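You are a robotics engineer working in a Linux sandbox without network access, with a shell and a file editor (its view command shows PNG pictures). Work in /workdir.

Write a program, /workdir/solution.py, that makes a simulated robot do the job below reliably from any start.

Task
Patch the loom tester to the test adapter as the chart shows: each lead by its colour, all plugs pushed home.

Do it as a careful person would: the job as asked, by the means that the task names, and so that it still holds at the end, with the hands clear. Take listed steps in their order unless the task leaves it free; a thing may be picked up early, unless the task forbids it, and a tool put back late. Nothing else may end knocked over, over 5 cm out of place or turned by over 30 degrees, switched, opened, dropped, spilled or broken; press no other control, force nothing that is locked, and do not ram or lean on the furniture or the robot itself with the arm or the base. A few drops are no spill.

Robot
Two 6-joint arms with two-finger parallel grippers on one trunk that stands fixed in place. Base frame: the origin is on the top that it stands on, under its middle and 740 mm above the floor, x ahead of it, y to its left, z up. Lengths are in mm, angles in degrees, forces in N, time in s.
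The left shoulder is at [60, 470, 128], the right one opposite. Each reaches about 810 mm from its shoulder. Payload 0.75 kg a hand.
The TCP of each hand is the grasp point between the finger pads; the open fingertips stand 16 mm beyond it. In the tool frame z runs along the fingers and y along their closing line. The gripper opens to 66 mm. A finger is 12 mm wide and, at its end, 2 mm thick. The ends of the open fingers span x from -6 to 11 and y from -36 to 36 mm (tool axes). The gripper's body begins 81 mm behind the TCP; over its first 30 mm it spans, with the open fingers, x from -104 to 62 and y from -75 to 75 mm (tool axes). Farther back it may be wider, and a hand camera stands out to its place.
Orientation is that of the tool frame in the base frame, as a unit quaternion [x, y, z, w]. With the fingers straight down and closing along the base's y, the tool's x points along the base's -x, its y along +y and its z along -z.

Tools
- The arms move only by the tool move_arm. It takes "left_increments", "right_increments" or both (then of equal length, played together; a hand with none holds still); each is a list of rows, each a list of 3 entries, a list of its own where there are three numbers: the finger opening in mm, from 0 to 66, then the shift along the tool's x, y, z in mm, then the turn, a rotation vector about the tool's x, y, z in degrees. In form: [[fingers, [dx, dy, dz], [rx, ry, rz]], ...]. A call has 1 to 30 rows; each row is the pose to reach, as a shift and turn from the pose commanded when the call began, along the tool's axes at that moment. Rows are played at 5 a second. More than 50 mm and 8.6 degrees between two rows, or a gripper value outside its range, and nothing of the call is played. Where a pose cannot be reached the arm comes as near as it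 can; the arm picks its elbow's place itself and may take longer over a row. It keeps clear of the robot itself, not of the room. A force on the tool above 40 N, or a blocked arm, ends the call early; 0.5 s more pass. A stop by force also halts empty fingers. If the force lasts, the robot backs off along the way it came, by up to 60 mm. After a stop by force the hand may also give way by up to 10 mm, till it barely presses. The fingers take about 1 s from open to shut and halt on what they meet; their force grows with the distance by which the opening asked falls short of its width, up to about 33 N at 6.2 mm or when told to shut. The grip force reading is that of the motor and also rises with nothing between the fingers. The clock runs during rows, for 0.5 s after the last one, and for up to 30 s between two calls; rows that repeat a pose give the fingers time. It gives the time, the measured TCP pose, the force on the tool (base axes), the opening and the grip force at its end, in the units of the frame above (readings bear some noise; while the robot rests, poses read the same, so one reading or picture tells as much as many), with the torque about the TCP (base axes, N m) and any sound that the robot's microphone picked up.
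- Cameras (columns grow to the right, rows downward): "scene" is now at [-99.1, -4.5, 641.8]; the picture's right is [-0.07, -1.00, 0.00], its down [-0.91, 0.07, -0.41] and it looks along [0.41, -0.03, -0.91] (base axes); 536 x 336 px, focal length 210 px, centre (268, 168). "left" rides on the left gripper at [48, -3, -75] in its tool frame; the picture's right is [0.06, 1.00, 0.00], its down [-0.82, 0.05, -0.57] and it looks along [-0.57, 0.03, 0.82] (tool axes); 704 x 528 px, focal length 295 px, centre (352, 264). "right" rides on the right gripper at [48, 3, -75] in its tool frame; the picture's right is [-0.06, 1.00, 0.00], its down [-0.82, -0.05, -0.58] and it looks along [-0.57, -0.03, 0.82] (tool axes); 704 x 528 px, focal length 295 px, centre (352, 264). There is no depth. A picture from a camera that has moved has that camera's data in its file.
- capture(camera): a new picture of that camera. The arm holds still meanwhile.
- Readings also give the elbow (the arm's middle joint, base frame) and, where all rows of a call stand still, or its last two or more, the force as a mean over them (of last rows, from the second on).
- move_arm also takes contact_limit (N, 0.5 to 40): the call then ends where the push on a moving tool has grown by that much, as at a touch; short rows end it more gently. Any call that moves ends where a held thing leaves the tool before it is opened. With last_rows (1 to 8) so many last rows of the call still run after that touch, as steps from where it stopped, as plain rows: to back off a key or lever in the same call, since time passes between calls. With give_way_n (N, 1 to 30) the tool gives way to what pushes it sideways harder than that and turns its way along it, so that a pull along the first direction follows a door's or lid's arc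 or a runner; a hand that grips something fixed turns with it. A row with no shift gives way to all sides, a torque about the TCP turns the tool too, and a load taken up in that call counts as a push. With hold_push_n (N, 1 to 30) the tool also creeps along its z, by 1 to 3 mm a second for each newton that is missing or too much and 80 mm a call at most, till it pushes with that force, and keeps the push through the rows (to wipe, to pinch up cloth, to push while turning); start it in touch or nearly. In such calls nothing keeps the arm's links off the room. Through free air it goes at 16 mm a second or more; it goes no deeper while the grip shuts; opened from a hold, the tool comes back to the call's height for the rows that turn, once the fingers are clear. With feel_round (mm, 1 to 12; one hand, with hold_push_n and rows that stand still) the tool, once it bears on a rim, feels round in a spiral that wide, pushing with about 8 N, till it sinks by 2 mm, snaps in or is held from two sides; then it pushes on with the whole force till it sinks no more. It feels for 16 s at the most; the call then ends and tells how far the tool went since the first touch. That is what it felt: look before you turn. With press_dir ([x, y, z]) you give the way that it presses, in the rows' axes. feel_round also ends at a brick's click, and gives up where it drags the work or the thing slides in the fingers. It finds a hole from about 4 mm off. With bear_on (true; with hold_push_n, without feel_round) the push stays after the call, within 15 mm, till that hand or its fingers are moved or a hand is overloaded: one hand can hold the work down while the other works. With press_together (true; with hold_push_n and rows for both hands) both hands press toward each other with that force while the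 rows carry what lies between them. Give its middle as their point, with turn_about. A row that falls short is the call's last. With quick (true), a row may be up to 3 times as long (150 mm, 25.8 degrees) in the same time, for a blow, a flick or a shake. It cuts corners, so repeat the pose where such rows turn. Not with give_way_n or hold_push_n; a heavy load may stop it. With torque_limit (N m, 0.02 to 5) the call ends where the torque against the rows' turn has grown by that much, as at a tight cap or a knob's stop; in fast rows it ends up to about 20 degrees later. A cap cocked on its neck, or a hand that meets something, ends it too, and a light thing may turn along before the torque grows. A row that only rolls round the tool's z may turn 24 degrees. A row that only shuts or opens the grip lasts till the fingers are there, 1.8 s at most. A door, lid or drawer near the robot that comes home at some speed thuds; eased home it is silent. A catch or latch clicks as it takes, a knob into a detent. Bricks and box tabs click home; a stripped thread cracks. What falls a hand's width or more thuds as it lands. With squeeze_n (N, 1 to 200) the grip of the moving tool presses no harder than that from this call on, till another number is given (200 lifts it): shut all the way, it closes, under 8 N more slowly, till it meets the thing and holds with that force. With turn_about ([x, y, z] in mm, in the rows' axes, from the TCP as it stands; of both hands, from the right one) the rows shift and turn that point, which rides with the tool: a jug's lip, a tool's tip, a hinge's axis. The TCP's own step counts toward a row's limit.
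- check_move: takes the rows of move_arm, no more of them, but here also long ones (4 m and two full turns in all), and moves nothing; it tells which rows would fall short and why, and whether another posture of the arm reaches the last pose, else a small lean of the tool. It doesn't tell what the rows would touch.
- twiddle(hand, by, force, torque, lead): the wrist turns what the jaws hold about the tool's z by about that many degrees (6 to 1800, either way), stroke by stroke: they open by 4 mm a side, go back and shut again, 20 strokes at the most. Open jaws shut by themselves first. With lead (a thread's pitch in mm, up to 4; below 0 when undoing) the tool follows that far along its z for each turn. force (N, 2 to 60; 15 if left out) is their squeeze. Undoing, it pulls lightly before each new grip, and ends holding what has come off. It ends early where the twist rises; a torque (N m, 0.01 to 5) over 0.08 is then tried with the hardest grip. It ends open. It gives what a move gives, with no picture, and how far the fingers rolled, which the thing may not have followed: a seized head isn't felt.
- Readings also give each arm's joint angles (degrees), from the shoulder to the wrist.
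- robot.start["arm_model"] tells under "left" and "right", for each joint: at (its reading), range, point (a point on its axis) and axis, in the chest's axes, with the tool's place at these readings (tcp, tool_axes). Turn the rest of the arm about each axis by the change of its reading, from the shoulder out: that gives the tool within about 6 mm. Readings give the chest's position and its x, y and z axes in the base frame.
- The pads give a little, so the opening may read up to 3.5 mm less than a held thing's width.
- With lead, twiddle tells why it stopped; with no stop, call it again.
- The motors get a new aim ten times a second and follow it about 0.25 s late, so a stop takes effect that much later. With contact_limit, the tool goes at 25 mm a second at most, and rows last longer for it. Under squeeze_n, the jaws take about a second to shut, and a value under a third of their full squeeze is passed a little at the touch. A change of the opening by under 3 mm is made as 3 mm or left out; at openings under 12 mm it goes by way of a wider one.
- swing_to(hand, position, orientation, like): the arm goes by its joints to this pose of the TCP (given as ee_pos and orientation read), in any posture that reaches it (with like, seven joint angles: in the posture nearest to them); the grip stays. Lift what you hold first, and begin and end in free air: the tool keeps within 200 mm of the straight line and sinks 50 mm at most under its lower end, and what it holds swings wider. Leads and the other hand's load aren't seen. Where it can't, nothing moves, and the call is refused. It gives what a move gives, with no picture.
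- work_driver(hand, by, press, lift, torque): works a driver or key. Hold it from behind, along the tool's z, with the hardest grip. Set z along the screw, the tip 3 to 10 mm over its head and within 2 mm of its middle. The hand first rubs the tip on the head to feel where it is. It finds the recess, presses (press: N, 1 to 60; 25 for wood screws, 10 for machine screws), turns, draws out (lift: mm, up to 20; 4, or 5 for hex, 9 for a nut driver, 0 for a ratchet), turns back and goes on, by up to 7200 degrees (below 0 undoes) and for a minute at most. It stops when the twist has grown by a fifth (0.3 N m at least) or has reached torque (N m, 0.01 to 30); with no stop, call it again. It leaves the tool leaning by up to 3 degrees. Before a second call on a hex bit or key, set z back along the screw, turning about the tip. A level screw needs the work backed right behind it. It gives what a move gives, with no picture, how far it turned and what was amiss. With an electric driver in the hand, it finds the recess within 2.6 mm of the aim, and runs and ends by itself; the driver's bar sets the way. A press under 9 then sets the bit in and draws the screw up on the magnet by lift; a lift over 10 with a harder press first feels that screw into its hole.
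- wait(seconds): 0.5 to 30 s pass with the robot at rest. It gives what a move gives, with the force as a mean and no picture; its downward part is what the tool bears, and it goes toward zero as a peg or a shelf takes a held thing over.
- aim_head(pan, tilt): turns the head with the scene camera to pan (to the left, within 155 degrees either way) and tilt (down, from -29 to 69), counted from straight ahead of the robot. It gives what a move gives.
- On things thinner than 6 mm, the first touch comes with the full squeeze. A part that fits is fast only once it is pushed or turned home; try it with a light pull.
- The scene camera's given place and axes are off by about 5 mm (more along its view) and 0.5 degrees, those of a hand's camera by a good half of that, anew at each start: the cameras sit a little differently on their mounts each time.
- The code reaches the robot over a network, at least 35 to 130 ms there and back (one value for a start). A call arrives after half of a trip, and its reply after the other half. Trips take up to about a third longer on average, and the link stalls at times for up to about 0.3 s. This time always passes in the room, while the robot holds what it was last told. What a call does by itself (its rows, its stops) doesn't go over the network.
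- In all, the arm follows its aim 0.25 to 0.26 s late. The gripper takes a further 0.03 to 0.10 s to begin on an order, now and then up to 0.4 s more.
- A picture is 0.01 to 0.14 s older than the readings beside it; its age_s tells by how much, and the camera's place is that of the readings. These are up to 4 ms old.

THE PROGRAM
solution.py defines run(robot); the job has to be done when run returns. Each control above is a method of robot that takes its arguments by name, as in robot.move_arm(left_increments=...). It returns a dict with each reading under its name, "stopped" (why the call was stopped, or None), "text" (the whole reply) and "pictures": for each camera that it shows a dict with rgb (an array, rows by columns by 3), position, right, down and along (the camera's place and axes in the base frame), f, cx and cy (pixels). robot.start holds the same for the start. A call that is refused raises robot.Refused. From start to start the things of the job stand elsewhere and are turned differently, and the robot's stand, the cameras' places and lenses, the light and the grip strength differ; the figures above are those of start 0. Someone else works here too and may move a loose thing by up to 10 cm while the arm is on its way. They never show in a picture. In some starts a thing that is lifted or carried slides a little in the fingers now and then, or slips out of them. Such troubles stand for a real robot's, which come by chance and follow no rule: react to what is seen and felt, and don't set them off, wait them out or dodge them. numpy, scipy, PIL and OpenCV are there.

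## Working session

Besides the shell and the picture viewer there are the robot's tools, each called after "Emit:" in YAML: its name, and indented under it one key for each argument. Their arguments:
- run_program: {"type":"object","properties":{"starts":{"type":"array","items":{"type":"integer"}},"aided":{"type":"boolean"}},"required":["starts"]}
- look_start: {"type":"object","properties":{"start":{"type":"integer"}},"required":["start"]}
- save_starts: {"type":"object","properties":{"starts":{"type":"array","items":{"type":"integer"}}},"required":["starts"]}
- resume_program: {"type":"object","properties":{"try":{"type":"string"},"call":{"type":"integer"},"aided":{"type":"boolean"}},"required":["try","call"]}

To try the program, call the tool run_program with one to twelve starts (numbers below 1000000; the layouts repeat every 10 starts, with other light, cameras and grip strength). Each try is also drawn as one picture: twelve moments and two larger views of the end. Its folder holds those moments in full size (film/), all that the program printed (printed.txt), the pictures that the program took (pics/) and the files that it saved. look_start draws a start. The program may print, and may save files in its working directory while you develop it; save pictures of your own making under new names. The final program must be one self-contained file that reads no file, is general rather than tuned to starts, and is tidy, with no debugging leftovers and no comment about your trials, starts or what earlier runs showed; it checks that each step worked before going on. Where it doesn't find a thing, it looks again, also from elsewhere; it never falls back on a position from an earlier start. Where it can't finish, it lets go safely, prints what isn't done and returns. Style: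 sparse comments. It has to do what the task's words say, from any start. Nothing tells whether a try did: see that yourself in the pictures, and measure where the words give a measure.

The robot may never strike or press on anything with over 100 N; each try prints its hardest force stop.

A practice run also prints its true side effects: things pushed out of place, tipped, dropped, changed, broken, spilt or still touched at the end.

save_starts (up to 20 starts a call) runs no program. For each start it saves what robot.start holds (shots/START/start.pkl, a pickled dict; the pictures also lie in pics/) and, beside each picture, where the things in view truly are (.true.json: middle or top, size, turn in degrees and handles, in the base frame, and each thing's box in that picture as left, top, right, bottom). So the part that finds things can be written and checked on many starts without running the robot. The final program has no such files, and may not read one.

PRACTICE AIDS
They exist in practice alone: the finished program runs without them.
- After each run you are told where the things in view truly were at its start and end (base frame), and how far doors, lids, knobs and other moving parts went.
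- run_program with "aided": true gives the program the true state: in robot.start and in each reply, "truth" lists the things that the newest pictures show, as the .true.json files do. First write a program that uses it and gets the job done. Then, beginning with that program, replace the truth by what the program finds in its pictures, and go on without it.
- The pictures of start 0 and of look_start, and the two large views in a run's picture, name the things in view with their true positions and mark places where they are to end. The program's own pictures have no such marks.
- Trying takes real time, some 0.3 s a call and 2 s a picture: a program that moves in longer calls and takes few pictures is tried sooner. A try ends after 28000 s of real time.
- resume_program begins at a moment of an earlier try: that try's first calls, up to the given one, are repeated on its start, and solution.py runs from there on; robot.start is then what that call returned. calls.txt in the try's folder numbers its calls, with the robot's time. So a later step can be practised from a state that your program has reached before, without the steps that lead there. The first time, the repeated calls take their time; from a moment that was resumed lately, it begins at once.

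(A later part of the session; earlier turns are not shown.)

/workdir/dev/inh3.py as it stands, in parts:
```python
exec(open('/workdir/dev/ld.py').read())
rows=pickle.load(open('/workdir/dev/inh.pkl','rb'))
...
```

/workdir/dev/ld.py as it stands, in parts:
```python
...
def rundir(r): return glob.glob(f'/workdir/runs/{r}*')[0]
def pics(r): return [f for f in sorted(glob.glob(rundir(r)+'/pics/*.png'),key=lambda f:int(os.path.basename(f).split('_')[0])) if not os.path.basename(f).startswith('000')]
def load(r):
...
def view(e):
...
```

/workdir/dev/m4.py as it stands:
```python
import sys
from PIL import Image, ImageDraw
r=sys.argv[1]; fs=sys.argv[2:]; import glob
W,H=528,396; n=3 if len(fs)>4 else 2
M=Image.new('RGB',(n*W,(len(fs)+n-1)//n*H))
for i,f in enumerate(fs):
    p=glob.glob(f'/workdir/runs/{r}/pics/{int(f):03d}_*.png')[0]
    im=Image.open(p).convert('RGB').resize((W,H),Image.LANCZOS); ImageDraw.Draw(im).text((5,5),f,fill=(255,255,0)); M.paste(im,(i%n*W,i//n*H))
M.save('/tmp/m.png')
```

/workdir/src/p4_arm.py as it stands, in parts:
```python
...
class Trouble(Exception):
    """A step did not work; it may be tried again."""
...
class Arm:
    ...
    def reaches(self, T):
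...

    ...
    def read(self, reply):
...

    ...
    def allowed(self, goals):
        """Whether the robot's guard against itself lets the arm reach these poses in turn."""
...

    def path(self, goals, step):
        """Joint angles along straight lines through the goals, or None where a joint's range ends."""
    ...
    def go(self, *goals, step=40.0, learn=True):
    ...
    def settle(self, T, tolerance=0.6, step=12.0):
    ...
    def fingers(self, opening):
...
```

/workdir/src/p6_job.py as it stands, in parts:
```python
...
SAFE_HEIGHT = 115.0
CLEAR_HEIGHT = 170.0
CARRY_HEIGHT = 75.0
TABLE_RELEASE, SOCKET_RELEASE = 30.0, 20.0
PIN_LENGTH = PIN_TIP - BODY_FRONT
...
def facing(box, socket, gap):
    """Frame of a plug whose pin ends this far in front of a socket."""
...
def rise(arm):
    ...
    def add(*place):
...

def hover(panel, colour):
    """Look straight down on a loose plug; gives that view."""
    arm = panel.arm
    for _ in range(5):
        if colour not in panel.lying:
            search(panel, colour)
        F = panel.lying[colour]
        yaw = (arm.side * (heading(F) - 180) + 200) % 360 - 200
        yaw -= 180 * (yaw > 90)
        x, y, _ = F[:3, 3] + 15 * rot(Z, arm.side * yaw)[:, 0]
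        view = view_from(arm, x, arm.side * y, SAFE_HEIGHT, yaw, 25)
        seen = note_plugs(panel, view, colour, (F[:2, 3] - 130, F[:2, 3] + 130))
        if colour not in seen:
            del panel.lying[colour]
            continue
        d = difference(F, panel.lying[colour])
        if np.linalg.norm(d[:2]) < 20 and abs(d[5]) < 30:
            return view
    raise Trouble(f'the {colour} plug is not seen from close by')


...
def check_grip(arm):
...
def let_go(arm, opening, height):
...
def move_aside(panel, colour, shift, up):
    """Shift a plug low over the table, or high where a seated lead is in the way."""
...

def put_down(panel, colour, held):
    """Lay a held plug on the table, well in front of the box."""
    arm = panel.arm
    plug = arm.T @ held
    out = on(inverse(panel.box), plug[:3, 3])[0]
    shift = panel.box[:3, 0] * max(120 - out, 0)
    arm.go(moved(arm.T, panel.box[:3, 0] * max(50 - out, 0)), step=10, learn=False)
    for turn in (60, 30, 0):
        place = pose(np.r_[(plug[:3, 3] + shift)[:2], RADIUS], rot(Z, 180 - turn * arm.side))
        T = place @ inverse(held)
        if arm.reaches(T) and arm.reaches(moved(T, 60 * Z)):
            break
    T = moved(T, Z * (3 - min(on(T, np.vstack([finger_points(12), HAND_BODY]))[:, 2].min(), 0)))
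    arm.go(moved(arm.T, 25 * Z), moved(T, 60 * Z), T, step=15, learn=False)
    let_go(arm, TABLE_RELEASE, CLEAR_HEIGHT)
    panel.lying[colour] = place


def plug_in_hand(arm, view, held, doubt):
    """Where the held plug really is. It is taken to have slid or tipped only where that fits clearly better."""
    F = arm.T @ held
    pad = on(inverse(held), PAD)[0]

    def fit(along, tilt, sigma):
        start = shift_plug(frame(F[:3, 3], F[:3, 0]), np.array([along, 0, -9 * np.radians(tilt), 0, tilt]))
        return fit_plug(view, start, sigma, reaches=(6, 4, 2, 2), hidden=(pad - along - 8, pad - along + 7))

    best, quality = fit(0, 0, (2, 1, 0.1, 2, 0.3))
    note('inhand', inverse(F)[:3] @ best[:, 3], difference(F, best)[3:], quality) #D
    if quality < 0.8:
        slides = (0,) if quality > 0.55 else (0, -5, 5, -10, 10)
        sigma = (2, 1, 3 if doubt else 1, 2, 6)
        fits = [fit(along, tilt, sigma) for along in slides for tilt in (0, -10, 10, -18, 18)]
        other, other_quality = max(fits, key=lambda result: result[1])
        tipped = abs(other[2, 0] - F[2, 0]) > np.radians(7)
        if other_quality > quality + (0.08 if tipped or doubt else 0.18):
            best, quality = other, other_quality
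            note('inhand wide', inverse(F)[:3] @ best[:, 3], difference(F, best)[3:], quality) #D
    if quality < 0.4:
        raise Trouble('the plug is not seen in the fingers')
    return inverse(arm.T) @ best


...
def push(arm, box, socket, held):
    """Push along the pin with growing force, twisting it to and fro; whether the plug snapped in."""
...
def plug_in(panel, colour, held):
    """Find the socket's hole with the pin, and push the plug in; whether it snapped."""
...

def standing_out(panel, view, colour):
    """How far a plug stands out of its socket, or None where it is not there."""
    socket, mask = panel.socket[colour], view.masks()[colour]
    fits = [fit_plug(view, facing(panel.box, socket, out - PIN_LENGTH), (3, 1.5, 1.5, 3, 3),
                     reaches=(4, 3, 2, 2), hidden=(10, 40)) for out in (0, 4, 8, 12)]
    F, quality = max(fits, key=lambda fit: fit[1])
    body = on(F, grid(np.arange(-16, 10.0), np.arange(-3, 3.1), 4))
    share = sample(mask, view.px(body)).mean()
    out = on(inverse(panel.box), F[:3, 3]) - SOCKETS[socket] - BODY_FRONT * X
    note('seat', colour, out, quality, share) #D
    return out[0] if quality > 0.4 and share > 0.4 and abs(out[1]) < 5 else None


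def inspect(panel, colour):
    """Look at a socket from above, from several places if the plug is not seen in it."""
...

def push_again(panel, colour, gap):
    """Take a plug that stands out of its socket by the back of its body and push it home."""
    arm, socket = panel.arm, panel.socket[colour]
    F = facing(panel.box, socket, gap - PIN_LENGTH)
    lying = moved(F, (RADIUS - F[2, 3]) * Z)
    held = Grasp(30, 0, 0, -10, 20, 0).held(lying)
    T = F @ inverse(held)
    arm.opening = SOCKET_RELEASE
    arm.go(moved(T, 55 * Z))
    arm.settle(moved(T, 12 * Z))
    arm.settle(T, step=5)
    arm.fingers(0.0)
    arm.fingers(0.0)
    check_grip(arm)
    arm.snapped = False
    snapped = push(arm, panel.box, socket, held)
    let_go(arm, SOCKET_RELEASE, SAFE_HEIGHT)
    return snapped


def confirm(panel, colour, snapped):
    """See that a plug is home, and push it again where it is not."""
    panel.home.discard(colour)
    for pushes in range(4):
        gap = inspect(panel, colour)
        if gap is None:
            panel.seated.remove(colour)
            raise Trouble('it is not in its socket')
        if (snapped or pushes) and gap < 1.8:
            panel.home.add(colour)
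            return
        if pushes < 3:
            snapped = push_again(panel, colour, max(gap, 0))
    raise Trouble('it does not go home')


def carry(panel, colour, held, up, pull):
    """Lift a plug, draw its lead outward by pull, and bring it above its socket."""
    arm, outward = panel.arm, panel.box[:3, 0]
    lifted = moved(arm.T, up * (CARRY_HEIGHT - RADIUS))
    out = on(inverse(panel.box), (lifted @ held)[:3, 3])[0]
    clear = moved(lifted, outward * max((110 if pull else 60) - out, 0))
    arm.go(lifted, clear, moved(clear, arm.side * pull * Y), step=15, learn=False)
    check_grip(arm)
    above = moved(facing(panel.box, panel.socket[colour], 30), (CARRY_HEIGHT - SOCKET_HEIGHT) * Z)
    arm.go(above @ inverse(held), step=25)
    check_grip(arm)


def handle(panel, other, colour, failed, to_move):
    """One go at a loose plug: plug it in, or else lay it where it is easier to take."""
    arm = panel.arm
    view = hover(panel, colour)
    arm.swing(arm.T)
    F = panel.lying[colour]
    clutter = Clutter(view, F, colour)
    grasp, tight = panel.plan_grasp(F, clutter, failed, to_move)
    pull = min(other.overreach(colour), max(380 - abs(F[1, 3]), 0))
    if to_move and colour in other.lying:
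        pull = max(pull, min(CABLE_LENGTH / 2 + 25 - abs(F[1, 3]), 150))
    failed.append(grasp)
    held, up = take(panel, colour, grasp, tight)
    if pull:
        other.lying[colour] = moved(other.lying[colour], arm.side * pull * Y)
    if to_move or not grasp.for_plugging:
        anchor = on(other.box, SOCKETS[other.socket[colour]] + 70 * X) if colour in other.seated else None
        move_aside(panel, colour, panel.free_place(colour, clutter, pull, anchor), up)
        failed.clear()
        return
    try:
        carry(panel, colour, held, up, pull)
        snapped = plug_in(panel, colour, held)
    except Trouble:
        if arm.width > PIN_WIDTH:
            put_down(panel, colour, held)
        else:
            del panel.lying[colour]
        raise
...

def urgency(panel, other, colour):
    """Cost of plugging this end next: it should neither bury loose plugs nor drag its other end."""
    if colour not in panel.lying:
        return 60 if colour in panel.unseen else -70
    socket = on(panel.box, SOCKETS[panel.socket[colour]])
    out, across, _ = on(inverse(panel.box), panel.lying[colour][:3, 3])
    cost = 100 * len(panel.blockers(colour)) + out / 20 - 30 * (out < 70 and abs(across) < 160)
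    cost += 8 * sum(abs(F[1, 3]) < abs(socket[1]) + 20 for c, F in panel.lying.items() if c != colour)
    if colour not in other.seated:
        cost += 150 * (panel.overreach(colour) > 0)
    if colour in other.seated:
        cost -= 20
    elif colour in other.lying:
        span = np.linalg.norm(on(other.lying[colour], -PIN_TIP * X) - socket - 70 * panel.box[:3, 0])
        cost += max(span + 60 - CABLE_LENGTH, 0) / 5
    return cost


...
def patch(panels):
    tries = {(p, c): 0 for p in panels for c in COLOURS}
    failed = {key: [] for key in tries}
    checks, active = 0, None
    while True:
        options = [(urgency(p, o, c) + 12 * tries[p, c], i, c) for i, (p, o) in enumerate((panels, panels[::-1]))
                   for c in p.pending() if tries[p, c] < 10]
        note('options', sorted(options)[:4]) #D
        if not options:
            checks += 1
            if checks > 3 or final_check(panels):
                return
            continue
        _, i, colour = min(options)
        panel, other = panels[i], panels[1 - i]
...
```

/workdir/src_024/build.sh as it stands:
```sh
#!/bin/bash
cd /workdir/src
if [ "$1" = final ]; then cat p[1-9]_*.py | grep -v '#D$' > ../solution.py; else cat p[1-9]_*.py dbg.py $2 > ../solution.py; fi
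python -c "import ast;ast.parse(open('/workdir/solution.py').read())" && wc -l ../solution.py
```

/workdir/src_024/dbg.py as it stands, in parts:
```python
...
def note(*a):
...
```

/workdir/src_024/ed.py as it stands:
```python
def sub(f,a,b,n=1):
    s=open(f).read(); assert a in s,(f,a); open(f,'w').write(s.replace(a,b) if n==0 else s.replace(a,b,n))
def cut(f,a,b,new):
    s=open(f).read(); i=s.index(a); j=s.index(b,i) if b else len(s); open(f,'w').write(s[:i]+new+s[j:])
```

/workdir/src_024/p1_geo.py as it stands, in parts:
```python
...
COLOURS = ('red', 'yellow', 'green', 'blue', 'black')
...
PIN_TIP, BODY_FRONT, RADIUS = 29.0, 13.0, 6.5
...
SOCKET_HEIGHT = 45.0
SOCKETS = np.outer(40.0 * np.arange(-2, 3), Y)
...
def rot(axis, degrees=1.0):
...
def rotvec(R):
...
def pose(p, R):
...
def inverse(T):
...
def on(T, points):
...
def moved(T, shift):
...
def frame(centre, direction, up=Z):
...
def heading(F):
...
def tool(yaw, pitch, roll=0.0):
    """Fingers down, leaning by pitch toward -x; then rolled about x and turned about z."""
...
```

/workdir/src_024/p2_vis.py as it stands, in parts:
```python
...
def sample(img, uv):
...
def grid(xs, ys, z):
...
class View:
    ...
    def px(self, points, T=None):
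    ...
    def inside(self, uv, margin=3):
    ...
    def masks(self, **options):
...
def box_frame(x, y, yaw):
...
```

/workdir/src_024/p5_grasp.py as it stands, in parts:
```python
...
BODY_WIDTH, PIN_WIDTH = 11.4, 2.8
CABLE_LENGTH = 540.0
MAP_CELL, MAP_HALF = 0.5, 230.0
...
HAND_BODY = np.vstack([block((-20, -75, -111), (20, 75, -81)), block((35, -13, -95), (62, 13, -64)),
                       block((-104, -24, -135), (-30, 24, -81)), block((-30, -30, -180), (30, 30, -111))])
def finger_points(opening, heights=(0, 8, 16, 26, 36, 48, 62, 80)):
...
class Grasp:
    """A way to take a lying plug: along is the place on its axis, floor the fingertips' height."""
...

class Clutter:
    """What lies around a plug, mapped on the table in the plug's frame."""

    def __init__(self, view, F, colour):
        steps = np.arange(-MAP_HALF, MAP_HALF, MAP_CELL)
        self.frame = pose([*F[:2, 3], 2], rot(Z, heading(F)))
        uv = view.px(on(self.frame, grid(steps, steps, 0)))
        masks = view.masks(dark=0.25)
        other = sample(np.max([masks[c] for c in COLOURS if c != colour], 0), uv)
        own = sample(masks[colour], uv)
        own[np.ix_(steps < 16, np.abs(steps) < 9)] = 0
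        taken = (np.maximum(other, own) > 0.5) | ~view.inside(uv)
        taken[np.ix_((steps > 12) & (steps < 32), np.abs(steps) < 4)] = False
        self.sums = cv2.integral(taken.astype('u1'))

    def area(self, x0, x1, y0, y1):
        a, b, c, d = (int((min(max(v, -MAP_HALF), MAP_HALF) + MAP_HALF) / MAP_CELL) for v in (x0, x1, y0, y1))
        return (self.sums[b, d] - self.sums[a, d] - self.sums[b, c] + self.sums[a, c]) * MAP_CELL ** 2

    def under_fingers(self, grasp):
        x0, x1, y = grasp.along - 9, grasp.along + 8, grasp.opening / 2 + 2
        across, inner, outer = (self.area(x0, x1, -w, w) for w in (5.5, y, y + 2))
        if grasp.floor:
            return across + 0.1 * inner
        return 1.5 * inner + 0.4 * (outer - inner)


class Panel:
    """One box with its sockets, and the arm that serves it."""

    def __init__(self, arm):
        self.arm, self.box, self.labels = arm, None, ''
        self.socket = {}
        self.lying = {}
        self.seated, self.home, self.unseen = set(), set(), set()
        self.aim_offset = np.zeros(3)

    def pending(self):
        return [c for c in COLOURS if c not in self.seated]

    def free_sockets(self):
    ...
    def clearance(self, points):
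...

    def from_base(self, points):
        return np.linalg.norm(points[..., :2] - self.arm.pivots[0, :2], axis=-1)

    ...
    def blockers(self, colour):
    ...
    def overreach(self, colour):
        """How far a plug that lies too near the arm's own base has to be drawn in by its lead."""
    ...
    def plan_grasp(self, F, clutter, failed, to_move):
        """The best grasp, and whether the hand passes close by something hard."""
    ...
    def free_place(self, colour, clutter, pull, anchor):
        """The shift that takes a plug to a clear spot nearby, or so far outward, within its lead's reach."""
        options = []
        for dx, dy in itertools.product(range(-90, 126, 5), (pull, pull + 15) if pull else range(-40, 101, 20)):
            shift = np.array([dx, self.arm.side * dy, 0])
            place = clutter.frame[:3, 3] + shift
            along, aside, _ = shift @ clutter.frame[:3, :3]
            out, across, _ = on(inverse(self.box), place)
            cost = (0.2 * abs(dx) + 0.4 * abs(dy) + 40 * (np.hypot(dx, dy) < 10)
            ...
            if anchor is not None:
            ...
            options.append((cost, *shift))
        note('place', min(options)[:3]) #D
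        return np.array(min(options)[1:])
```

```bash
cd /workdir; python dev/dig.py 027; n=$(grep -n "=== next left red" runs/027_start124/printed.txt | tail -1 | cut -d: -f1); sed -n "$n,$((n+50))p" runs/027_start124/printed.txt | cut -c1-170; python dev/dig.py 022 023 024 | grep -c again
```

```text
027_start124 32:Lbla g(30,29,0,-10,24) F10 | 68:Rbla g(30,0,0,-3,17,hi) F11 | 106:Ryel pull38 g(0,0,0,-3,17,hi) move(105.00,-38.03) | 128:Lgre pull25 g(30,15,0,-3,24) F11 | 168:Rgre g(30,0,-8,-3,24,hi) F11 | 206:Lyel g(30,15,0,-10,24) F11 | 240:Ryel g(30,0,0,1,24) F12 | 273:Rblu g(30,0,0,-10,24) F11 | 304:Lblu F12 | 335:Lred pull122 g(30,0,-8,-7,20,hi) STOP !!the left arm was stopped in row 15 (left hand): the force on the tool  | 362:Rred F12 | 401:Lred g(0,0,0,26,14) move(20,0) STOP !!the left arm was stopped in row 8 (left hand): the force on the tool p | 421:Lred g(25,0,-16,1,24) wide F11 | final | All ten plugs are home. | calls 486 robot s 715.6 cpu 89
027_start125 38:Rbla pull37 | 60:Rbla pull37 g(0,0,0,-3,17,hi) move(50.00,-52.00) | 85:Lbla g(30,29,0,-3,24) F11 | 124:Ryel g(0,-15,0,26,14) move(110,-40) | 146:Lyel g(25,29,0,1,24) wide miss miss STOP | 201:Lgre pull26 g(30,29,8,-3,20) F12 | 246:Rgre g(30,-22,0,-3,24) F12 | 280:Ryel g(30,0,0,-3,17,hi) wide F13 | 317:Rbla g(25,-15,0,-3,24) F10 | 354:Rblu F11 | 383:Lblu F17 | 419:Rred F13 | 455:Lred F11 | final | All ten plugs are home. | calls 511 robot s 803.1 cpu 118
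[421#57] === next left red () 0
[423#58] plugs {red:(293.09 183.60 -14.45 2.28)}
[425#59] plugs {red:(293.01 183.59 -14.39 2.32)}
[431#59] grasp {pitch:25 roll:0 skew:-16 along:1 opening:24 floor:0 width:11.40 for_plugging:True cost:7.50} 18.05 8.85 0.00
[434#59] settle 1 1.21
[435#60] near [ 0.1 -0.6  0.8  0.7  2.7 -0.1] 0.72
      truth [300.0, 188.0, 7.0] 87
[436#60] settle 0 0.28
[437#60] down [-1.2 -0.   0.7 -0.1 -0.2  0. ]
[440#60] shut [ 1.7 -1.3  0.6 -0.5 -0.1  0.1] 11.40
      truth [303.0, 186.0, 7.0] 86
[444#60] settle 0 1.40
[445#61] inhand [ 2.  -0.1  0. ] [ 0.2 -0.2 -0.3] 0.63
      truth [156.0, 139.0, 45.0] 85
[445#61] inhand wide [ 2.3 -0.   0.2] [ 0.1 -6.1 -0.4] 0.87
[445#61] rings [ 0.1  0.3  0.7 -0.  -0.1 -0. ] [0.1 0.3 0.7] [1.] pitch 31.11
[447#61] settle 1 0.67
[448#62] inhand [ 0. -0.  0.] [-0.   0.   0.1] 0.90
      truth [157.0, 139.0, 46.0] 92
[448#62] rings [ 0.5  0.4  0.7 -0.  -0.1 -0. ] [0.5 0.4 0.7] [1.] pitch 31.06
[451#62] settle 2 0.52
[451#62] aimed 0 0 [136.7 137.5  45.5]
      truth [144.0, 140.0, 46.0] 92
[452#62] enter 5 [-2.5 -0.7 -0.5] 13.52
[453#62] enter 9 [-5.4 -0.3 -0.9] 14.35
[454#62] push 6 [-6.5  0.3 -1. ] [ 0.2 -0.3  0.1] [  8.7  -9.7 -10.7] False
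[455#62] push 10 [-12.8   0.2   0.7] [ 0.5  0.4 -0.9] [ 13.5 -12.1  -3.6] False
   [456] move_arm: heard: snap
[456#62] push 11 [-17.3  -0.1   0.3] [ 0.4 -0.1 -0.6] [ 16.5 -13.4  -3.6] True
[457#62] push 12 [-17.6  -0.1  -0.1] [ 0.3 -0.2 -0.5] [ 19.7 -17.3  -4.9] False
[462#63] seat red [0.3 0.2 0. ] 0.98 1.00
[462#63] plugs {}
[462#63] options ()
[466#64] seat green [-0.7  0.2 -0.2] 0.99 1.00
[466#64] plugs {}
[468#65] seat red [-0.8  0.3 -0.1] 0.99 1.00
[468#65] plugs {}
[470#66] seat black [-0.2  0.2 -0.6] 1.00 1.00
[470#66] plugs {}
[472#67] seat yellow [-0.1 -0.  -0.2] 0.99 1.00
[472#67] plugs {}
[474#68] seat blue [-0.1  0.  -0.4] 1.00 1.00
[474#68] plugs {}
[477#69] seat red [0.1 0.7 0.4] 0.96 1.00
[477#69] plugs {}
[479#70] seat yellow [ 0.2  0.6 -0.2] 0.99 1.00
[479#70] plugs {}
[481#71] seat green [-0.5  0.2  0.3] 0.94 1.00
[481#71] plugs {}
[483#72] seat blue [-0.2  0.8 -0. ] 0.99 1.00
[483#72] plugs {}
0
```

```bash
cd /workdir; python - <<'E'
def show(r,a,b):
    L=[l.split() for l in open(f'runs/{r}/calls.txt')]
    print(r,' '.join(f"{l[0]}:{l[3][:3]}{float(l[1])-float(L[i-1][1]):.1f}" for i,l in enumerate(L) if a<=int(l[0])<=b))
show('026_start124',345,440)
show('026_start125',455,510)
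E
grep -n -B12 -A3 "stopped in row" runs/027_start124/printed.txt | cut -c1-190; grep -n -B10 -A6 "stopped in row" runs/027_start125/printed.txt | cut -c1-190
```

```text
026_start124 345:mov1.0 346:mov0.9 347:cap0.1 348:mov1.2 349:mov0.9 350:mov1.0 351:mov1.3 352:mov1.0 353:mov1.4 354:mov0.9 355:mov3.8 356:mov3.8 357:mov1.5 358:cap0.0 359:mov1.5 360:mov1.0 361:mov0.9 362:mov1.0 363:mov0.9 364:mov1.4 365:mov1.2 366:mov1.3 367:mov2.6 368:mov2.5 369:mov2.6 370:mov2.6 371:mov2.6 372:mov2.5 373:mov1.0 374:mov1.1 375:mov1.6 376:mov1.0 377:cap0.0 378:mov1.6 379:mov1.6 380:mov1.0 381:mov0.9 382:mov1.0 383:mov0.9 384:mov1.4 385:mov0.9 386:mov1.1 387:mov1.3 388:mov1.0 389:mov1.4 390:mov2.7 391:mov2.8 392:mov2.7 393:mov2.8 394:mov2.8 395:mov2.8 396:mov2.7 397:mov1.0 398:mov1.1 399:mov1.6 400:mov1.0 401:cap0.0 402:mov3.1 403:mov2.3 404:cap0.1 405:swi1.1 406:che0.2 407:mov1.2 408:mov1.9 409:mov1.0 410:cap0.1 411:mov1.3 412:mov1.4 413:mov1.0 414:mov1.4 415:mov0.9 416:mov2.2 417:mov3.6 418:mov1.4 419:mov0.9 420:cap0.1 421:mov1.4 422:mov1.0 423:mov1.3 424:mov1.2 425:mov1.4 426:mov2.5 427:mov2.6 428:mov2.6 429:mov2.5 430:mov1.0 431:mov1.2 432:mov1.7 433:mov1.0 434:cap0.0 435:mov1.6 436:mov2.4 437:mov2.4 438:cap0.0 439:mov1.8 440:cap0.1
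026_start125 455:mov1.0 456:cap0.1 457:mov1.5 458:mov1.0 459:mov1.0 460:mov1.4 461:mov1.2 462:mov1.4 463:mov2.6 464:mov2.6 465:mov2.6 466:mov2.6 467:mov2.6 468:mov2.6 469:mov2.7 470:mov2.5 471:mov2.7 472:mov1.0 473:mov1.2 474:mov1.8 475:mov1.0 476:cap0.0 477:mov2.1 478:mov1.6 479:mov1.0 480:mov1.0 481:mov1.0 482:mov1.0 483:mov1.4 484:mov1.0 485:mov1.0 486:mov1.2 487:mov0.9 488:mov1.4 489:mov1.0 490:mov1.4 491:mov2.6 492:mov2.6 493:mov2.6 494:mov2.7 495:mov2.6 496:mov2.6 497:mov2.6 498:mov1.9 499:mov1.0 500:mov1.2 501:mov1.7 502:mov1.5 503:cap0.1 504:mov2.5 505:mov1.7 506:mov1.0 507:mov1.0 508:mov1.0 509:mov1.1 510:mov1.3
250-[335#46] options ((23.01 0 red) (155.79 1 red))
251-[335#46] === next left red () 122.06
252-[337#47] plugs {red:(266.06 116.64 -83.90 1.38)}
253-[339#48] plugs {red:(265.60 119.90 -83.28 1.38)}
254-[341#48] grasp {pitch:30 roll:0 skew:-8 along:-7 opening:20 floor:3.50 width:11.40 for_plugging:True cost:16.30} 21.90 43.57 5.60
255-[344#48] settle 1 1.07
256-[345#49] near [-0.2  3.5  1.2  1.1  0.1 -2.5] 0.42
257-      truth [271.0, 145.0, 7.0] 90
258-[348#49] settle 2 0.46
259-[349#49] down [-0.5 -0.4  1.3 -0.1  0.1  0. ]
260-[352#49] shut [ 0.4  0.1 -0.  -0.1  0.  -0.3] 12.20
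261-      truth [273.0, 143.0, 9.0] 88
262:   [353] move_arm: stopped in row 15 (left hand): the force on the tool passed its limit at 40 N (the readings are from after the
263:red plug, left side: the left arm was stopped in row 15 (left hand): the force on the tool passed its limit at 40 N (the readings are from after the stop); the commanded pose is now the 
264-[362#49] options ((5.92 1 red) (18.75 0 red))
265-[362#49] === next right red () 0
266-[365#50] plugs {red:(240.10 -297.55 -96.60 2.25)}
--
295-[401#54] === next left red () 0
296-[404#55] plugs {red:(270.37 181.85 -15.92 2.24)}
297-[406#56] plugs {red:(269.74 181.71 -16.15 2.31)}
298-[408#56] grasp {pitch:0 roll:0 skew:0 along:26 opening:14 floor:0 width:2.80 for_plugging:False cost:28.70} 28.70 52.09 0.00
299-[411#56] settle 1 1.28
300-[412#57] near [-0.5 -0.1  1.2 -0.  -0.1 -0.1] 0.79
301-      truth [277.0, 186.0, 10.0] 91
302-[413#57] settle 0 0.77
303-[414#57] down [ 0.2 -0.2  0.1  0.1  0.  -0. ]
304-[417#57] shut [ 1.7  1.9  0.2 -0.  -0.1  0.2] 1.10
305-      truth [278.0, 187.0, 11.0] 93
306-[417#57] place (15.47 20 0)
307:   [418] move_arm: stopped in row 8 (left hand): the force on the tool passed its limit at 40 N (the readings are from after the 
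308:red plug, left side: the left arm was stopped in row 8 (left hand): the force on the tool passed its limit at 40 N (the readings are from after the stop); the commanded pose is now the m
309-[421#57] options ((12.31 0 red))
310-[421#57] === next left red () 0
311-[423#58] plugs {red:(293.09 183.60 -14.45 2.28)}
128-[188#42] aimed 0 -2.50 [154.3 220.1  42.5]
129-      truth [143.0, 220.0, 43.0] 97
130-[189#42] enter 5 [-3.9 -0.6 -0.2] 13.35
131-[190#42] enter 9 [-5.3 -0.5 -0.5] 14.26
132-[191#42] push 6 [-6.3  0.5 -0.4] [ 0.2 -0.2 -0.1] [  6.   -4.4 -12.4] False
133-[192#42] push 10 [-11.3   0.5  -0. ] [ 0.4  0.8 -0. ] [ 11.2 -14.   -3.7] False
134-[193#42] push 11 [-12.8   0.6   0.9] [-0.  -0.  -0.1] [ 16.9 -15.4  -4.3] False
135-[194#42] push 12 [-14.1   0.6   0.9] [ 0.1 -0.3 -0.1] [ 17.5 -14.3  -3.6] False
136-[195#42] push 13 [-16.9   0.6   2.2] [ 0.1  0.2 -0.1] [ 17.6 -13.7  -1.2] False
137-   [196] move_arm: heard: snap
138:   [196] move_arm: stopped in row 6 (left hand): the held thing left the tool; the commanded pose is now the measured one
139-[201#43] seat yellow [ 0.9 -0.   0.1] 0.98 1.00
140-[201#43] plugs {red:(311.79 204.67 66.40 2.07) green:(197.47 252.15 87.90 2.29)}
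141-[201#43] options ((3.82 0 green) (5.94 1 yellow) (8.47 1 black) (12.63 1 blue))
142-[201#43] === next left green () 25.85
143-[203#44] plugs {green:(197.72 251.85 87.84 2.23)}
144-[213#44] grasp {pitch:30 roll:29 skew:8 along:-3 opening:20 floor:0 width:11.40 for_plugging:True cost:7.45} 9.08 8.57 0.00
```

```bash
cd /workdir; python - <<'E'
exec(open('dev/ld.py').read())
P=pics('027_start124')
print([os.path.basename(P[i]) for i in (48,49,55,56,57,59)])
os.system('python dev/m4.py 027_start124 '+' '.join(os.path.basename(P[i]).split('_')[0] for i in (48,49,55,56,57,59)))
E
grep -n "=== next\|options" runs/027_start124/printed.txt | cut -c1-150
```

```text
['381_left.png', '387_left.png', '449_left.png', '451_left.png', '457_left.png', '471_left.png']
20:[32#12] options ((-15.74 0 black) (-4.90 1 yellow) (4.84 0 green) (5.73 1 black))
21:[32#12] === next left black () 0
46:[68#16] options ((-14.27 1 black) (-6.42 1 yellow) (4.84 0 green) (11.32 1 blue))
47:[68#16] === next right black () 0
73:[106#20] options ((-6.56 1 yellow) (4.84 0 green) (11.32 1 blue) (22.94 0 red))
74:[106#20] === next right yellow () 38.03
85:[128#22] options ((4.84 0 green) (11.32 1 blue) (22.94 0 red) (33.09 1 yellow))
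86:[128#22] === next left green () 25.13
112:[168#26] options ((-46.81 1 green) (-19.18 0 yellow) (11.32 1 blue) (18.28 0 blue))
113:[168#26] === next right green () 0
139:[206#30] options ((-19.18 0 yellow) (11.32 1 blue) (18.28 0 blue) (22.94 0 red))
140:[206#30] === next left yellow () 0
166:[240#34] options ((7.58 1 yellow) (11.32 1 blue) (18.28 0 blue) (23.01 0 red))
167:[240#34] === next right yellow () 0
195:[273#38] options ((11.32 1 blue) (18.28 0 blue) (23.01 0 red) (163.79 1 red))
196:[273#38] === next right blue () 0
222:[304#42] options ((-1.72 0 blue) (23.01 0 red) (155.79 1 red))
223:[304#42] === next left blue () 0
250:[335#46] options ((23.01 0 red) (155.79 1 red))
251:[335#46] === next left red () 122.06
264:[362#49] options ((5.92 1 red) (18.75 0 red))
265:[362#49] === next right red () 0
294:[401#54] options ((-1.25 0 red))
295:[401#54] === next left red () 0
309:[421#57] options ((12.31 0 red))
310:[421#57] === next left red () 0
342:[462#63] options ()
```

View /tmp/m.png

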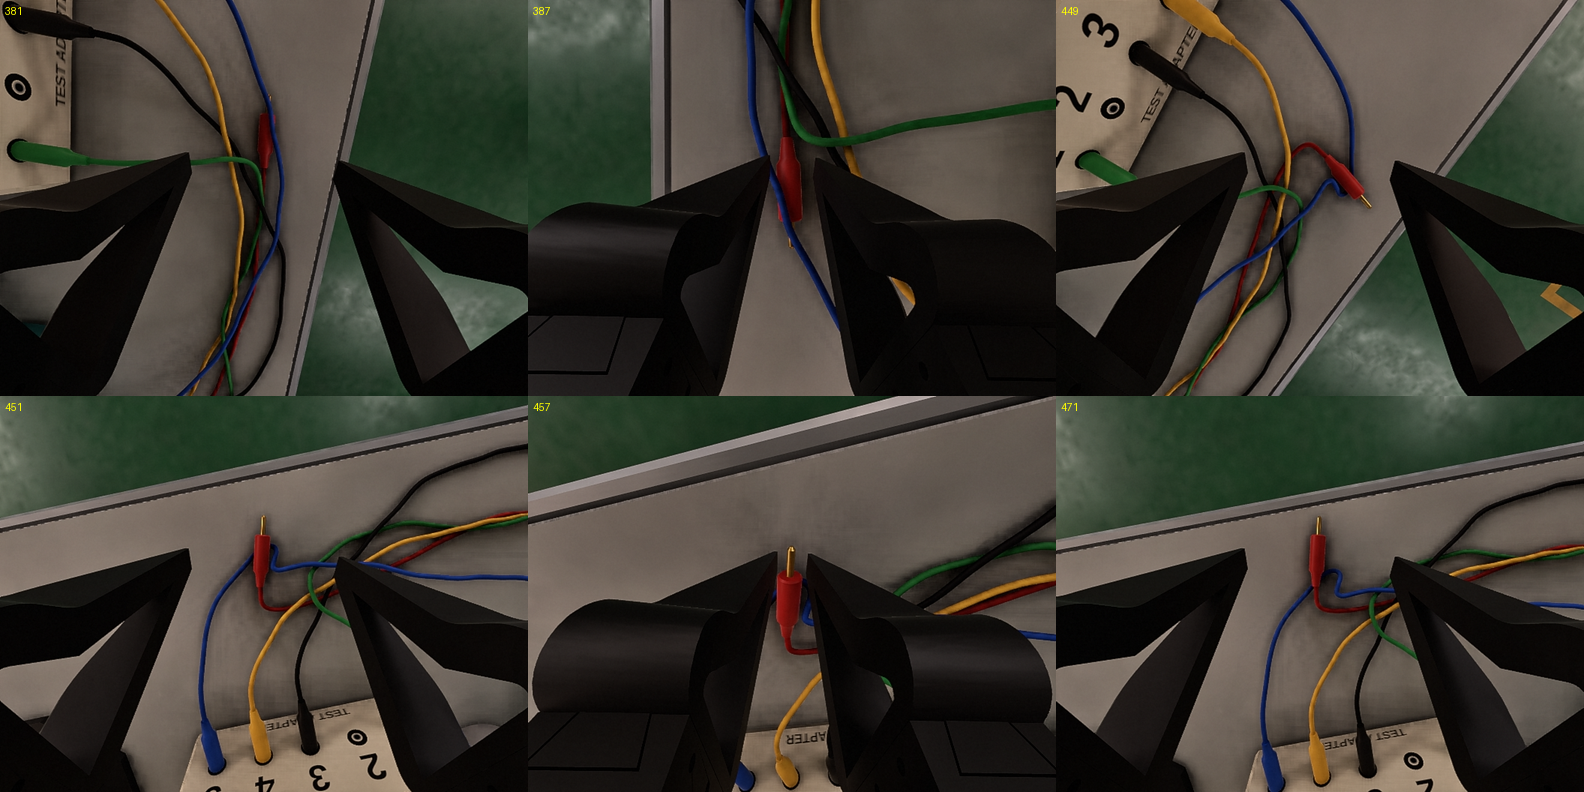

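```bash
cd /workdir; cat > solution.py <<'E'
def run(robot):
    s = robot.start
    print([l for l in s['text'].split('\n') if 'heard' in l or 'force' in l or 'stop' in l])
    print(' ' * 2600)
E
cat > dev/order.py <<'E'
exec(open('/workdir/dev/ld.py').read())
import re
class A: pass
def layout(r):
    P=[]
    for side,hand in ((1,'left'),(-1,'right')):
        a=A(); a.side=side; a.hand=hand; a.pivots=np.array([[60,470*side,128.]]); p=Panel(a); p.box=box_frame(110,180*side,0)
        p.socket=dict(zip(('green','red','black','yellow','blue'),range(5))) if side>0 else dict(zip(COLOURS,range(5))); P.append(p)
    txt=open(rundir(r)+'/printed.txt').read(); txt=txt[:txt.index('options')]
    for c,x,y,h in re.findall(r'(\w+):\(([-\d.]+) ([-\d.]+) ([-\d.]+) [-\d.]+\)',txt):
        P[float(y)<0].lying[c]=pose([float(x),float(y),6.5],rot(Z,float(h)))
    return P
tot=0
for r in ['023_start11%d'%i for i in range(10)]:
    P=layout(r); out=[]
    for _ in range(16):
        o=[(urgency(p,q,c),i,c) for i,(p,q) in enumerate((P,P[::-1])) for c in p.pending() if c in p.lying]
        if not o: break
        _,i,c=min(o); p,q=P[i],P[1-i]; b=p.blockers(c)
        if b:
            c=b[0]; out.append('LR'[i]+c[:3]+'*'); p.lying[c][:2,3]=[270,p.arm.side*max(abs(p.lying[c][1,3]),300)]; continue
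        pull=q.overreach(c)
        if pull: q.lying[c]=moved(q.lying[c],p.arm.side*pull*Y)
        ys=abs(on(p.box,SOCKETS[p.socket[c]])[1]); del p.lying[c]; p.seated.add(c)
        risk=[f"{k[:3]}{F[0,3]:.0f},{abs(F[1,3]):.0f}" for k,F in p.lying.items() if abs(F[1,3])<ys]; tot+=len(risk)
        drag=np.linalg.norm(on(q.lying[c],-PIN_TIP*X)-on(p.box,SOCKETS[p.socket[c]]+70*X))+60-CABLE_LENGTH if c in q.lying else 0
        out.append('LR'[i]+c[:3]+(f'^{pull:.0f}' if pull else '')+(f'~{drag:.0f}' if drag>30 else '')+(f"({' '.join(risk)})" if risk else ''))
    print(r[-1],' '.join(out))
print(tot)
E
python dev/order.py
```

```text
0 Lred^113 Rred(bla247,244) Lgre^70 Rgre Lyel^36~35 Ryel Rbla^34 Lbla Rblu Lblu
1 Rbla Lbla(gre259,157) Ryel~106(blu323,211) Lyel(gre259,157) Lgre^121 Rgre Lred Rred(blu323,211) Lblu Rblu
2 Ryel^21~37 Lyel Lgre Rgre Lred Rred Rbla Lbla Rblu Lblu
3 Lgre^98 Rbla^99 Ryel Lyel Lbla Rgre Lred Rred Rblu Lblu
4 Lbla(red264,143) Rbla Ryel^46~33 Lgre^24 Rgre Lyel(red264,143) Rblu Lblu(red264,143) Lred^123 Rred
5 Rbla^38 Lbla Ryel Lyel(red311,205) Lgre^26 Rgre Rblu Lblu(red311,205) Rred Lred
6 Lgre^78 Ryel^52~33 Lyel Rgre Lred Rred Lbla Rbla Rblu Lblu
7 Ryel(bla286,172) Lgre Lyel Rgre(bla286,172) Lred Rred(bla286,172) Rbla^49 Lbla Rblu Lblu
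8 Lred^49 Rbla Lgre Lyel~32 Rblu^103 Ryel Rred Lbla Lblu Rgre
9 Ryel Rgre Lgre Rbla Lred^62 Lyel Rred Lbla Rblu Lblu
13
```

Emit:
resume_program:
  try: "026_start124"
  call: 371

```text
start 124: the program ran to its end; ended at 547 s after 0 calls; force stops 0; side effects: lt red lead b is still touched; lt blue lead is still touched; picture: runs/028_start124/film.png
truly, at the start (base frame, mm): red patch lead middle [248.0, -151.0, 2.0]; red plug middle [225.0, -449.0, 7.0], turned -4.0 degrees; red plug middle [271.0, 148.0, 7.0], turned -7.0 degrees; yellow patch lead middle [158.0, 70.0, 3.0]; yellow plug middle [159.0, -228.0, 6.0], turned 0.0 degrees; yellow plug middle [153.0, 369.0, 6.0], turned -178.0 degrees; green patch lead middle [185.0, -55.0, 4.0]; green plug middle [174.0, -350.0, 6.0], turned -177.0 degrees; green plug middle [206.0, 240.0, 6.0], turned 3.0 degrees; blue patch lead middle [311.0, 67.0, 2.0]; blue plug middle [308.0, -232.0, 7.0], turned -2.0 degrees; blue plug middle [315.0, 366.0, 7.0], turned 179.0 degrees; black patch lead middle [188.0, -62.0, 4.0]; black plug middle [223.0, -359.0, 6.0], turned -175.0 degrees
truly, at the end (base frame, mm): red patch lead middle [265.0, -40.0, 10.0]; red plug middle [241.0, -322.0, 7.0], turned -10.0 degrees; red plug middle [125.0, 141.0, 45.0], turned -90.0 degrees; yellow patch lead middle [224.0, 0.0, 19.0]; yellow plug middle [123.0, -220.0, 45.0], turned 91.0 degrees; yellow plug middle [123.0, 220.0, 45.0], turned -89.0 degrees; green patch lead middle [262.0, -22.0, 17.0]; green plug middle [123.0, -180.0, 45.0], turned 92.0 degrees; green plug middle [123.0, 100.0, 45.0], turned -89.0 degrees; blue patch lead middle [180.0, 69.0, 43.0]; blue plug middle [123.0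, -140.0, 45.0], turned 91.0 degrees; blue plug middle [123.0, 259.0, 45.0], turned 89.0 degrees; black patch lead middle [256.0, 11.0, 16.0]; black plug middle [123.0, -100.0, 45.0], turned 91.0 degrees; patch chart middle [-233.0, 21.0, 133.0], turned 89.0 degrees
```

```bash
cd /workdir; cut -c1-400 runs/028_start124/printed.txt | head -3; grep -h -A1 "heard: snap" runs/02[2-4]*/printed.txt | grep -o "push [0-9]* \[ *-[0-9.]*" | sed 's/.*\[ *//' | sort -n | awk '{a[NR]=$1} END{print NR, a[1], a[int(NR*.1)], a[int(NR/2)], a[int(NR*.9)], a[NR]}'; grep -h " seat " runs/02[2-4]*/printed.txt | grep -o "\[ *[-0-9.]* " | tr -d '[ ' | grep '\.' | sort -n | awk '{a[NR]=$1} END{print NR, a[1], a[int(NR*.02)], a[int(NR/2)], a[int(NR*.98)], a[NR]}'
```

```text
['left_contact_force: [24.8, -17.1, -4.6]', 'left_mean force: [24.01, -17.34, -3.95]', 'left_gripper_force: 30.0', 'right_contact_force: [0.8, 0.6, -0.4]', 'right_mean force: [0.86, 0.21, 0.29]', 'right_gripper_force: 0.0']
                                                                                                                                                                                                                                                                                                                                                                                                                
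280 -21.4 -17.7 -16.6 -15.6 -14.4
560 -1.5 -0.8 -0. 0.8 1.1
```

```bash
cd /workdir; rm -rf src_026; cp -r src src_026; cd src; cat > /tmp/e.py <<'E'
exec(open('ed.py').read())
f='p5_grasp.py'
cut(f,'class Clutter:','class Panel:','''class Clutter:
    """What lies around a plug, mapped on the table in the plug's frame."""

    def __init__(self, view, F, colour):
        steps = np.arange(-MAP_HALF, MAP_HALF, MAP_CELL)
        self.frame = pose([*F[:2, 3], 2], rot(Z, heading(F)))
        uv = view.px(on(self.frame, grid(steps, steps, 0)))
        maps = {c: sample(mask, uv) > 0.5 for c, mask in view.masks(dark=0.25).items()}
        maps[colour][np.ix_(steps < 16, np.abs(steps) < 9)] = False
        maps['any'] = np.any([*maps.values(), ~view.inside(uv)], 0)
        pin = np.ix_((steps > 12) & (steps < 32), np.abs(steps) < 4)
        maps['any'][pin] = maps['yellow'][pin] = False
        self.sums = {name: cv2.integral(m.astype('u1')) for name, m in maps.items()}

    def area(self, x0, x1, y0, y1, colour='any'):
        a, b, c, d = (int((min(max(v, -MAP_HALF), MAP_HALF) + MAP_HALF) / MAP_CELL) for v in (x0, x1, y0, y1))
        sums = self.sums[colour]
        return abs(sums[b, d] - sums[a, d] - sums[b, c] + sums[a, c]) * MAP_CELL ** 2

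    def under_fingers(self, grasp):
        x0, x1, y = grasp.along - 9, grasp.along + 8, grasp.opening / 2 + 2
        across, inner, outer = (self.area(x0, x1, -w, w) for w in (5.5, y, y + 2))
        if grasp.floor:
            return across + 0.1 * inner
        return 1.5 * inner + 0.4 * (outer - inner)

    def over_pin(self):
        return self.area(8, 40, -12, 12) > 10

    def brush_strokes(self):
        """Strokes across the plug's axis that take a lead off its top, the best first."""
        def on_top(colour):
            return min(self.area(x - 6, x + 6, -7, 7, colour) for x in (-7, 3))

        lead = max(COLOURS, key=on_top)
        note('on top', lead, on_top(lead)) #D
        if on_top(lead) < 12:
            return []
        strokes = []
        for x, y, way in itertools.product((45, 55, -45, -55), range(-36, 37, 3), (-1, 1)):
            if self.area(x - 6, x + 6, y + 4 * way, y + 18 * way, lead) > 30:
                cost = (2 * self.area(x - 7, x + 7, y - 5, y + 5) + 0.3 * self.area(x - 6, x + 6, y, y + 50 * way)
                        - 2 * way * y + 30 * (x < 0))
                strokes.append((cost, x, y, y + 50 * way))
        note('strokes', sorted(strokes)[:3]) #D
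        return [on(self.frame, [[x, y0, 0], [x, y1, 0]]) for _, x, y0, y1 in sorted(strokes)]


''')
sub(f,'''        self.lying = {}
        self.seated, self.home, self.unseen = set(), set(), set()
''','''        self.lying, self.spare_place = {}, {}
        self.seated, self.home, self.unseen, self.jammed = set(), set(), set(), set()
        self.brushed = dict.fromkeys(COLOURS, 0)
''')
sub(f,'''    def from_base(self, points):''','''    def has_room(self, T, opening):
        return self.clearance(on(T, np.vstack([finger_points(opening), HAND_BODY]))) > 6 and self.arm.reaches(T)

    def from_base(self, points):''')

f='p6_job.py'
cut(f,'def put_down(','def plug_in_hand(','''def put_down(panel, colour, held):
    """Draw a held plug back from the box and lay it on a clear spot."""
    arm = panel.arm
    plug = arm.T @ held
    out = on(inverse(panel.box), plug[:3, 3])[0]
    back = moved(arm.T, panel.box[:3, 0] * max(70 - out, 0))
    arm.go(back, step=10, learn=False)
    for turn in (80, 60, 30, 0):
        place = pose(np.r_[panel.spare_place[colour][:2], RADIUS], rot(Z, 180 - turn * arm.side))
        T = place @ inverse(held)
        if panel.has_room(T, TABLE_RELEASE) and arm.reaches(moved(T, CARRY_HEIGHT * Z)):
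            break
    T = moved(T, Z * (3 - min(on(T, np.vstack([finger_points(12), HAND_BODY]))[:, 2].min(), 0)))
    arm.go(moved(back, max(CARRY_HEIGHT - plug[2, 3], 0) * Z), moved(T, (CARRY_HEIGHT - RADIUS) * Z), T,
           step=15, learn=False)
    let_go(arm, TABLE_RELEASE, CLEAR_HEIGHT)
    panel.lying[colour] = place


def brush_off(panel, clutter):
    """Wipe a lead off the top of a plug with shut fingers; whether that was needed and could be done."""
    arm = panel.arm
    for stroke in clutter.brush_strokes():
        R = min((tool(heading(clutter.frame) + turn, 0) for turn in (0, 180)),
                key=lambda R: np.linalg.norm(rotvec(R @ arm.T[:3, :3].T)))
        start, end = (pose([*p[:2], 16.5], R) for p in stroke)
        way = [moved(start, 80 * Z), moved(start, 15 * Z), start, end]
        if all(panel.has_room(T, 0) for T in way) and arm.allowed(way):
            arm.opening = 0.0
            arm.go(way[0])
            arm.settle(way[1], tolerance=1.5)
            arm.go(start, end, moved(end, (start - end)[:3, 3] / 6), step=6, learn=False)
            rise(arm)
            return True
    return False


''')
cut(f,'def standing_out(','def standing_out(','''def pull_out(panel, colour, held):
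    """Twist a plug that does not snap in back out of its socket."""
    panel.arm.go(*(facing(panel.box, panel.socket[colour], gap) @ pose(0, rot(X, twist)) @ inverse(held)
                   for gap, twist in ((-10, 7), (-3, -7), (5, 7), (13, -7), (25, 0))), step=4, learn=False)
    check_grip(panel.arm)


''')
cut(f,'def push_again(','def handle(','''def push_again(panel, colour, gap):
    """Take a plug in its socket by the back of its body and push; gives its frame in the tool's."""
    arm, socket = panel.arm, panel.socket[colour]
    F = facing(panel.box, socket, gap - PIN_LENGTH)
    lying = moved(F, (RADIUS - F[2, 3]) * Z)
    held = Grasp(30, 0, 0, -10, 20, 0).held(lying)
    T = F @ inverse(held)
    arm.opening = SOCKET_RELEASE
    arm.go(moved(T, 55 * Z))
    arm.settle(moved(T, 12 * Z))
    arm.settle(T, step=5)
    arm.fingers(0.0)
    arm.fingers(0.0)
    check_grip(arm)
    arm.snapped = False
    push(arm, panel.box, socket, held)
    return held


def confirm(panel, colour, snapped):
    """A plug is home when it has snapped and is seen fully in; else push it again, or take it out."""
    arm = panel.arm
    panel.home.discard(colour)
    for _ in range(3):
        gap = inspect(panel, colour)
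        if gap is None:
            panel.seated.remove(colour)
            raise Trouble('it is not in its socket')
        if snapped and gap < 1.8:
            panel.home.add(colour)
            return
        held = push_again(panel, colour, max(gap, 0))
        snapped |= arm.snapped
        if not snapped:
            pull_out(panel, colour, held)
            panel.seated.remove(colour)
            put_down(panel, colour, held)
            break
        let_go(arm, SOCKET_RELEASE, SAFE_HEIGHT)
    raise Trouble('it does not go home')


def carry(panel, colour, held, up, pull, clutter):
    """Lift a plug, draw its lead outward by pull, and bring it above its socket."""
    arm, outward = panel.arm, panel.box[:3, 0]
    start = arm.T
    # Lifted straight up, the pin would pick up a lead that lies over it.
    drawn = moved(start, 3 * up - 28 * clutter.frame[:3, 0])
    note('over pin', clutter.over_pin(), panel.has_room(drawn, BODY_WIDTH)) #D
    way = [moved(start, 3 * up), drawn] if clutter.over_pin() and panel.has_room(drawn, BODY_WIDTH) else []
    lifted = moved(way[-1] if way else start, up * (CARRY_HEIGHT - RADIUS))
    out = on(inverse(panel.box), (lifted @ held)[:3, 3])[0]
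    clear = moved(lifted, outward * max((110 if pull else 60) - out, 0))
    arm.go(*way, lifted, clear, moved(clear, arm.side * pull * Y), step=15, learn=False)
    check_grip(arm)
    above = moved(facing(panel.box, panel.socket[colour], 30), (CARRY_HEIGHT - SOCKET_HEIGHT) * Z)
    arm.go(above @ inverse(held), step=25)
    check_grip(arm)


''')
sub(f,'''    grasp, tight = panel.plan_grasp(F, clutter, failed, to_move)
''','''    if panel.brushed[colour] < 3 and brush_off(panel, clutter):
        panel.brushed[colour] += 1
        return
    grasp, tight = panel.plan_grasp(F, clutter, failed, to_move)
''')
sub(f,'''    failed.append(grasp)
    held, up''','''    anchor = on(other.box, SOCKETS[other.socket[colour]] + 70 * X) if colour in other.seated else None
    shift = panel.free_place(colour, clutter, pull, anchor)
    panel.spare_place[colour] = F[:3, 3] + shift
    failed.append(grasp)
    held, up''')
sub(f,'''        anchor = on(other.box, SOCKETS[other.socket[colour]] + 70 * X) if colour in other.seated else None
        move_aside(panel, colour, panel.free_place(colour, clutter, pull, anchor), up)
''','''        note('place', (0, *shift[:2])) #D
        move_aside(panel, colour, shift, up)
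''')
sub('p5_grasp.py','''        note('place', min(options)[:3]) #D
''','')
sub(f,'''        carry(panel, colour, held, up, pull)
        snapped = plug_in(panel, colour, held)
''','''        carry(panel, colour, held, up, pull, clutter)
        snapped = plug_in(panel, colour, held)
        if not snapped and colour not in panel.jammed:
            panel.jammed.add(colour)
            pull_out(panel, colour, held)
            raise Trouble('it does not snap in')
''')
sub(f,'''def urgency(''','''def find_again(panel, colour):
    """Look for a lost plug on the table, and then in its socket."""
    try:
        hover(panel, colour)
    except Trouble:
        if colour not in panel.spare_place or inspect(panel, colour) is None:
            raise
        panel.seated.add(colour)
        confirm(panel, colour, False)


def urgency(''')
sub(f,'''            else:
                hover(panel, colour)
''','''            else:
                find_again(panel, colour)
''')
sub(f,'cost += 8 * sum(abs(F[1, 3])','cost += 25 * sum(abs(F[1, 3])')
sub(f,'''    elif colour in other.lying:
        span''','''    elif other.overreach(colour):
        cost -= 10
    elif colour in other.lying:
        span''')
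sub(f,'tries[p, c] < 10]','tries[p, c] < 12]')
E
python /tmp/e.py; ./build.sh; cd ..; python dev/order.py
```

```text
1566 ../solution.py
0 Lred^113 Lgre^70 Rgre Lyel^36~35 Ryel Rbla^34 Lbla Rred Rblu Lblu
1 Rbla Lgre^121 Rgre Lbla Lyel Ryel(blu323,211) Lred Lblu Rblu Rred
2 Ryel^21~37 Lyel Lgre Rgre Lred Rbla Lbla Rblu Rred Lblu
3 Lgre^98 Rbla^99 Ryel Lyel Lbla Rgre Lred Rblu Rred Lblu
4 Ryel^46~33 Lgre^24 Rgre Lred^123 Lbla Lyel Rbla Lblu Rblu Rred
5 Rbla^38 Lbla Lgre^26 Rgre Ryel Lyel(red311,205) Rblu Rred Lred Lblu
6 Lgre^78 Ryel^52~33 Lyel Rgre Lred Lbla Rbla Rred Rblu Lblu
7 Ryel(bla286,172) Rbla^49 Lbla Lgre Lyel Rgre Lred Rblu Rred Lblu
8 Lred^49 Rblu^103 Ryel Rbla Rred Lgre Lyel Lbla Lblu Rgre
9 Ryel Lred^62 Lyel Rgre Rred(bla248,253) Lgre Rbla Lbla Rblu Lblu
4
```

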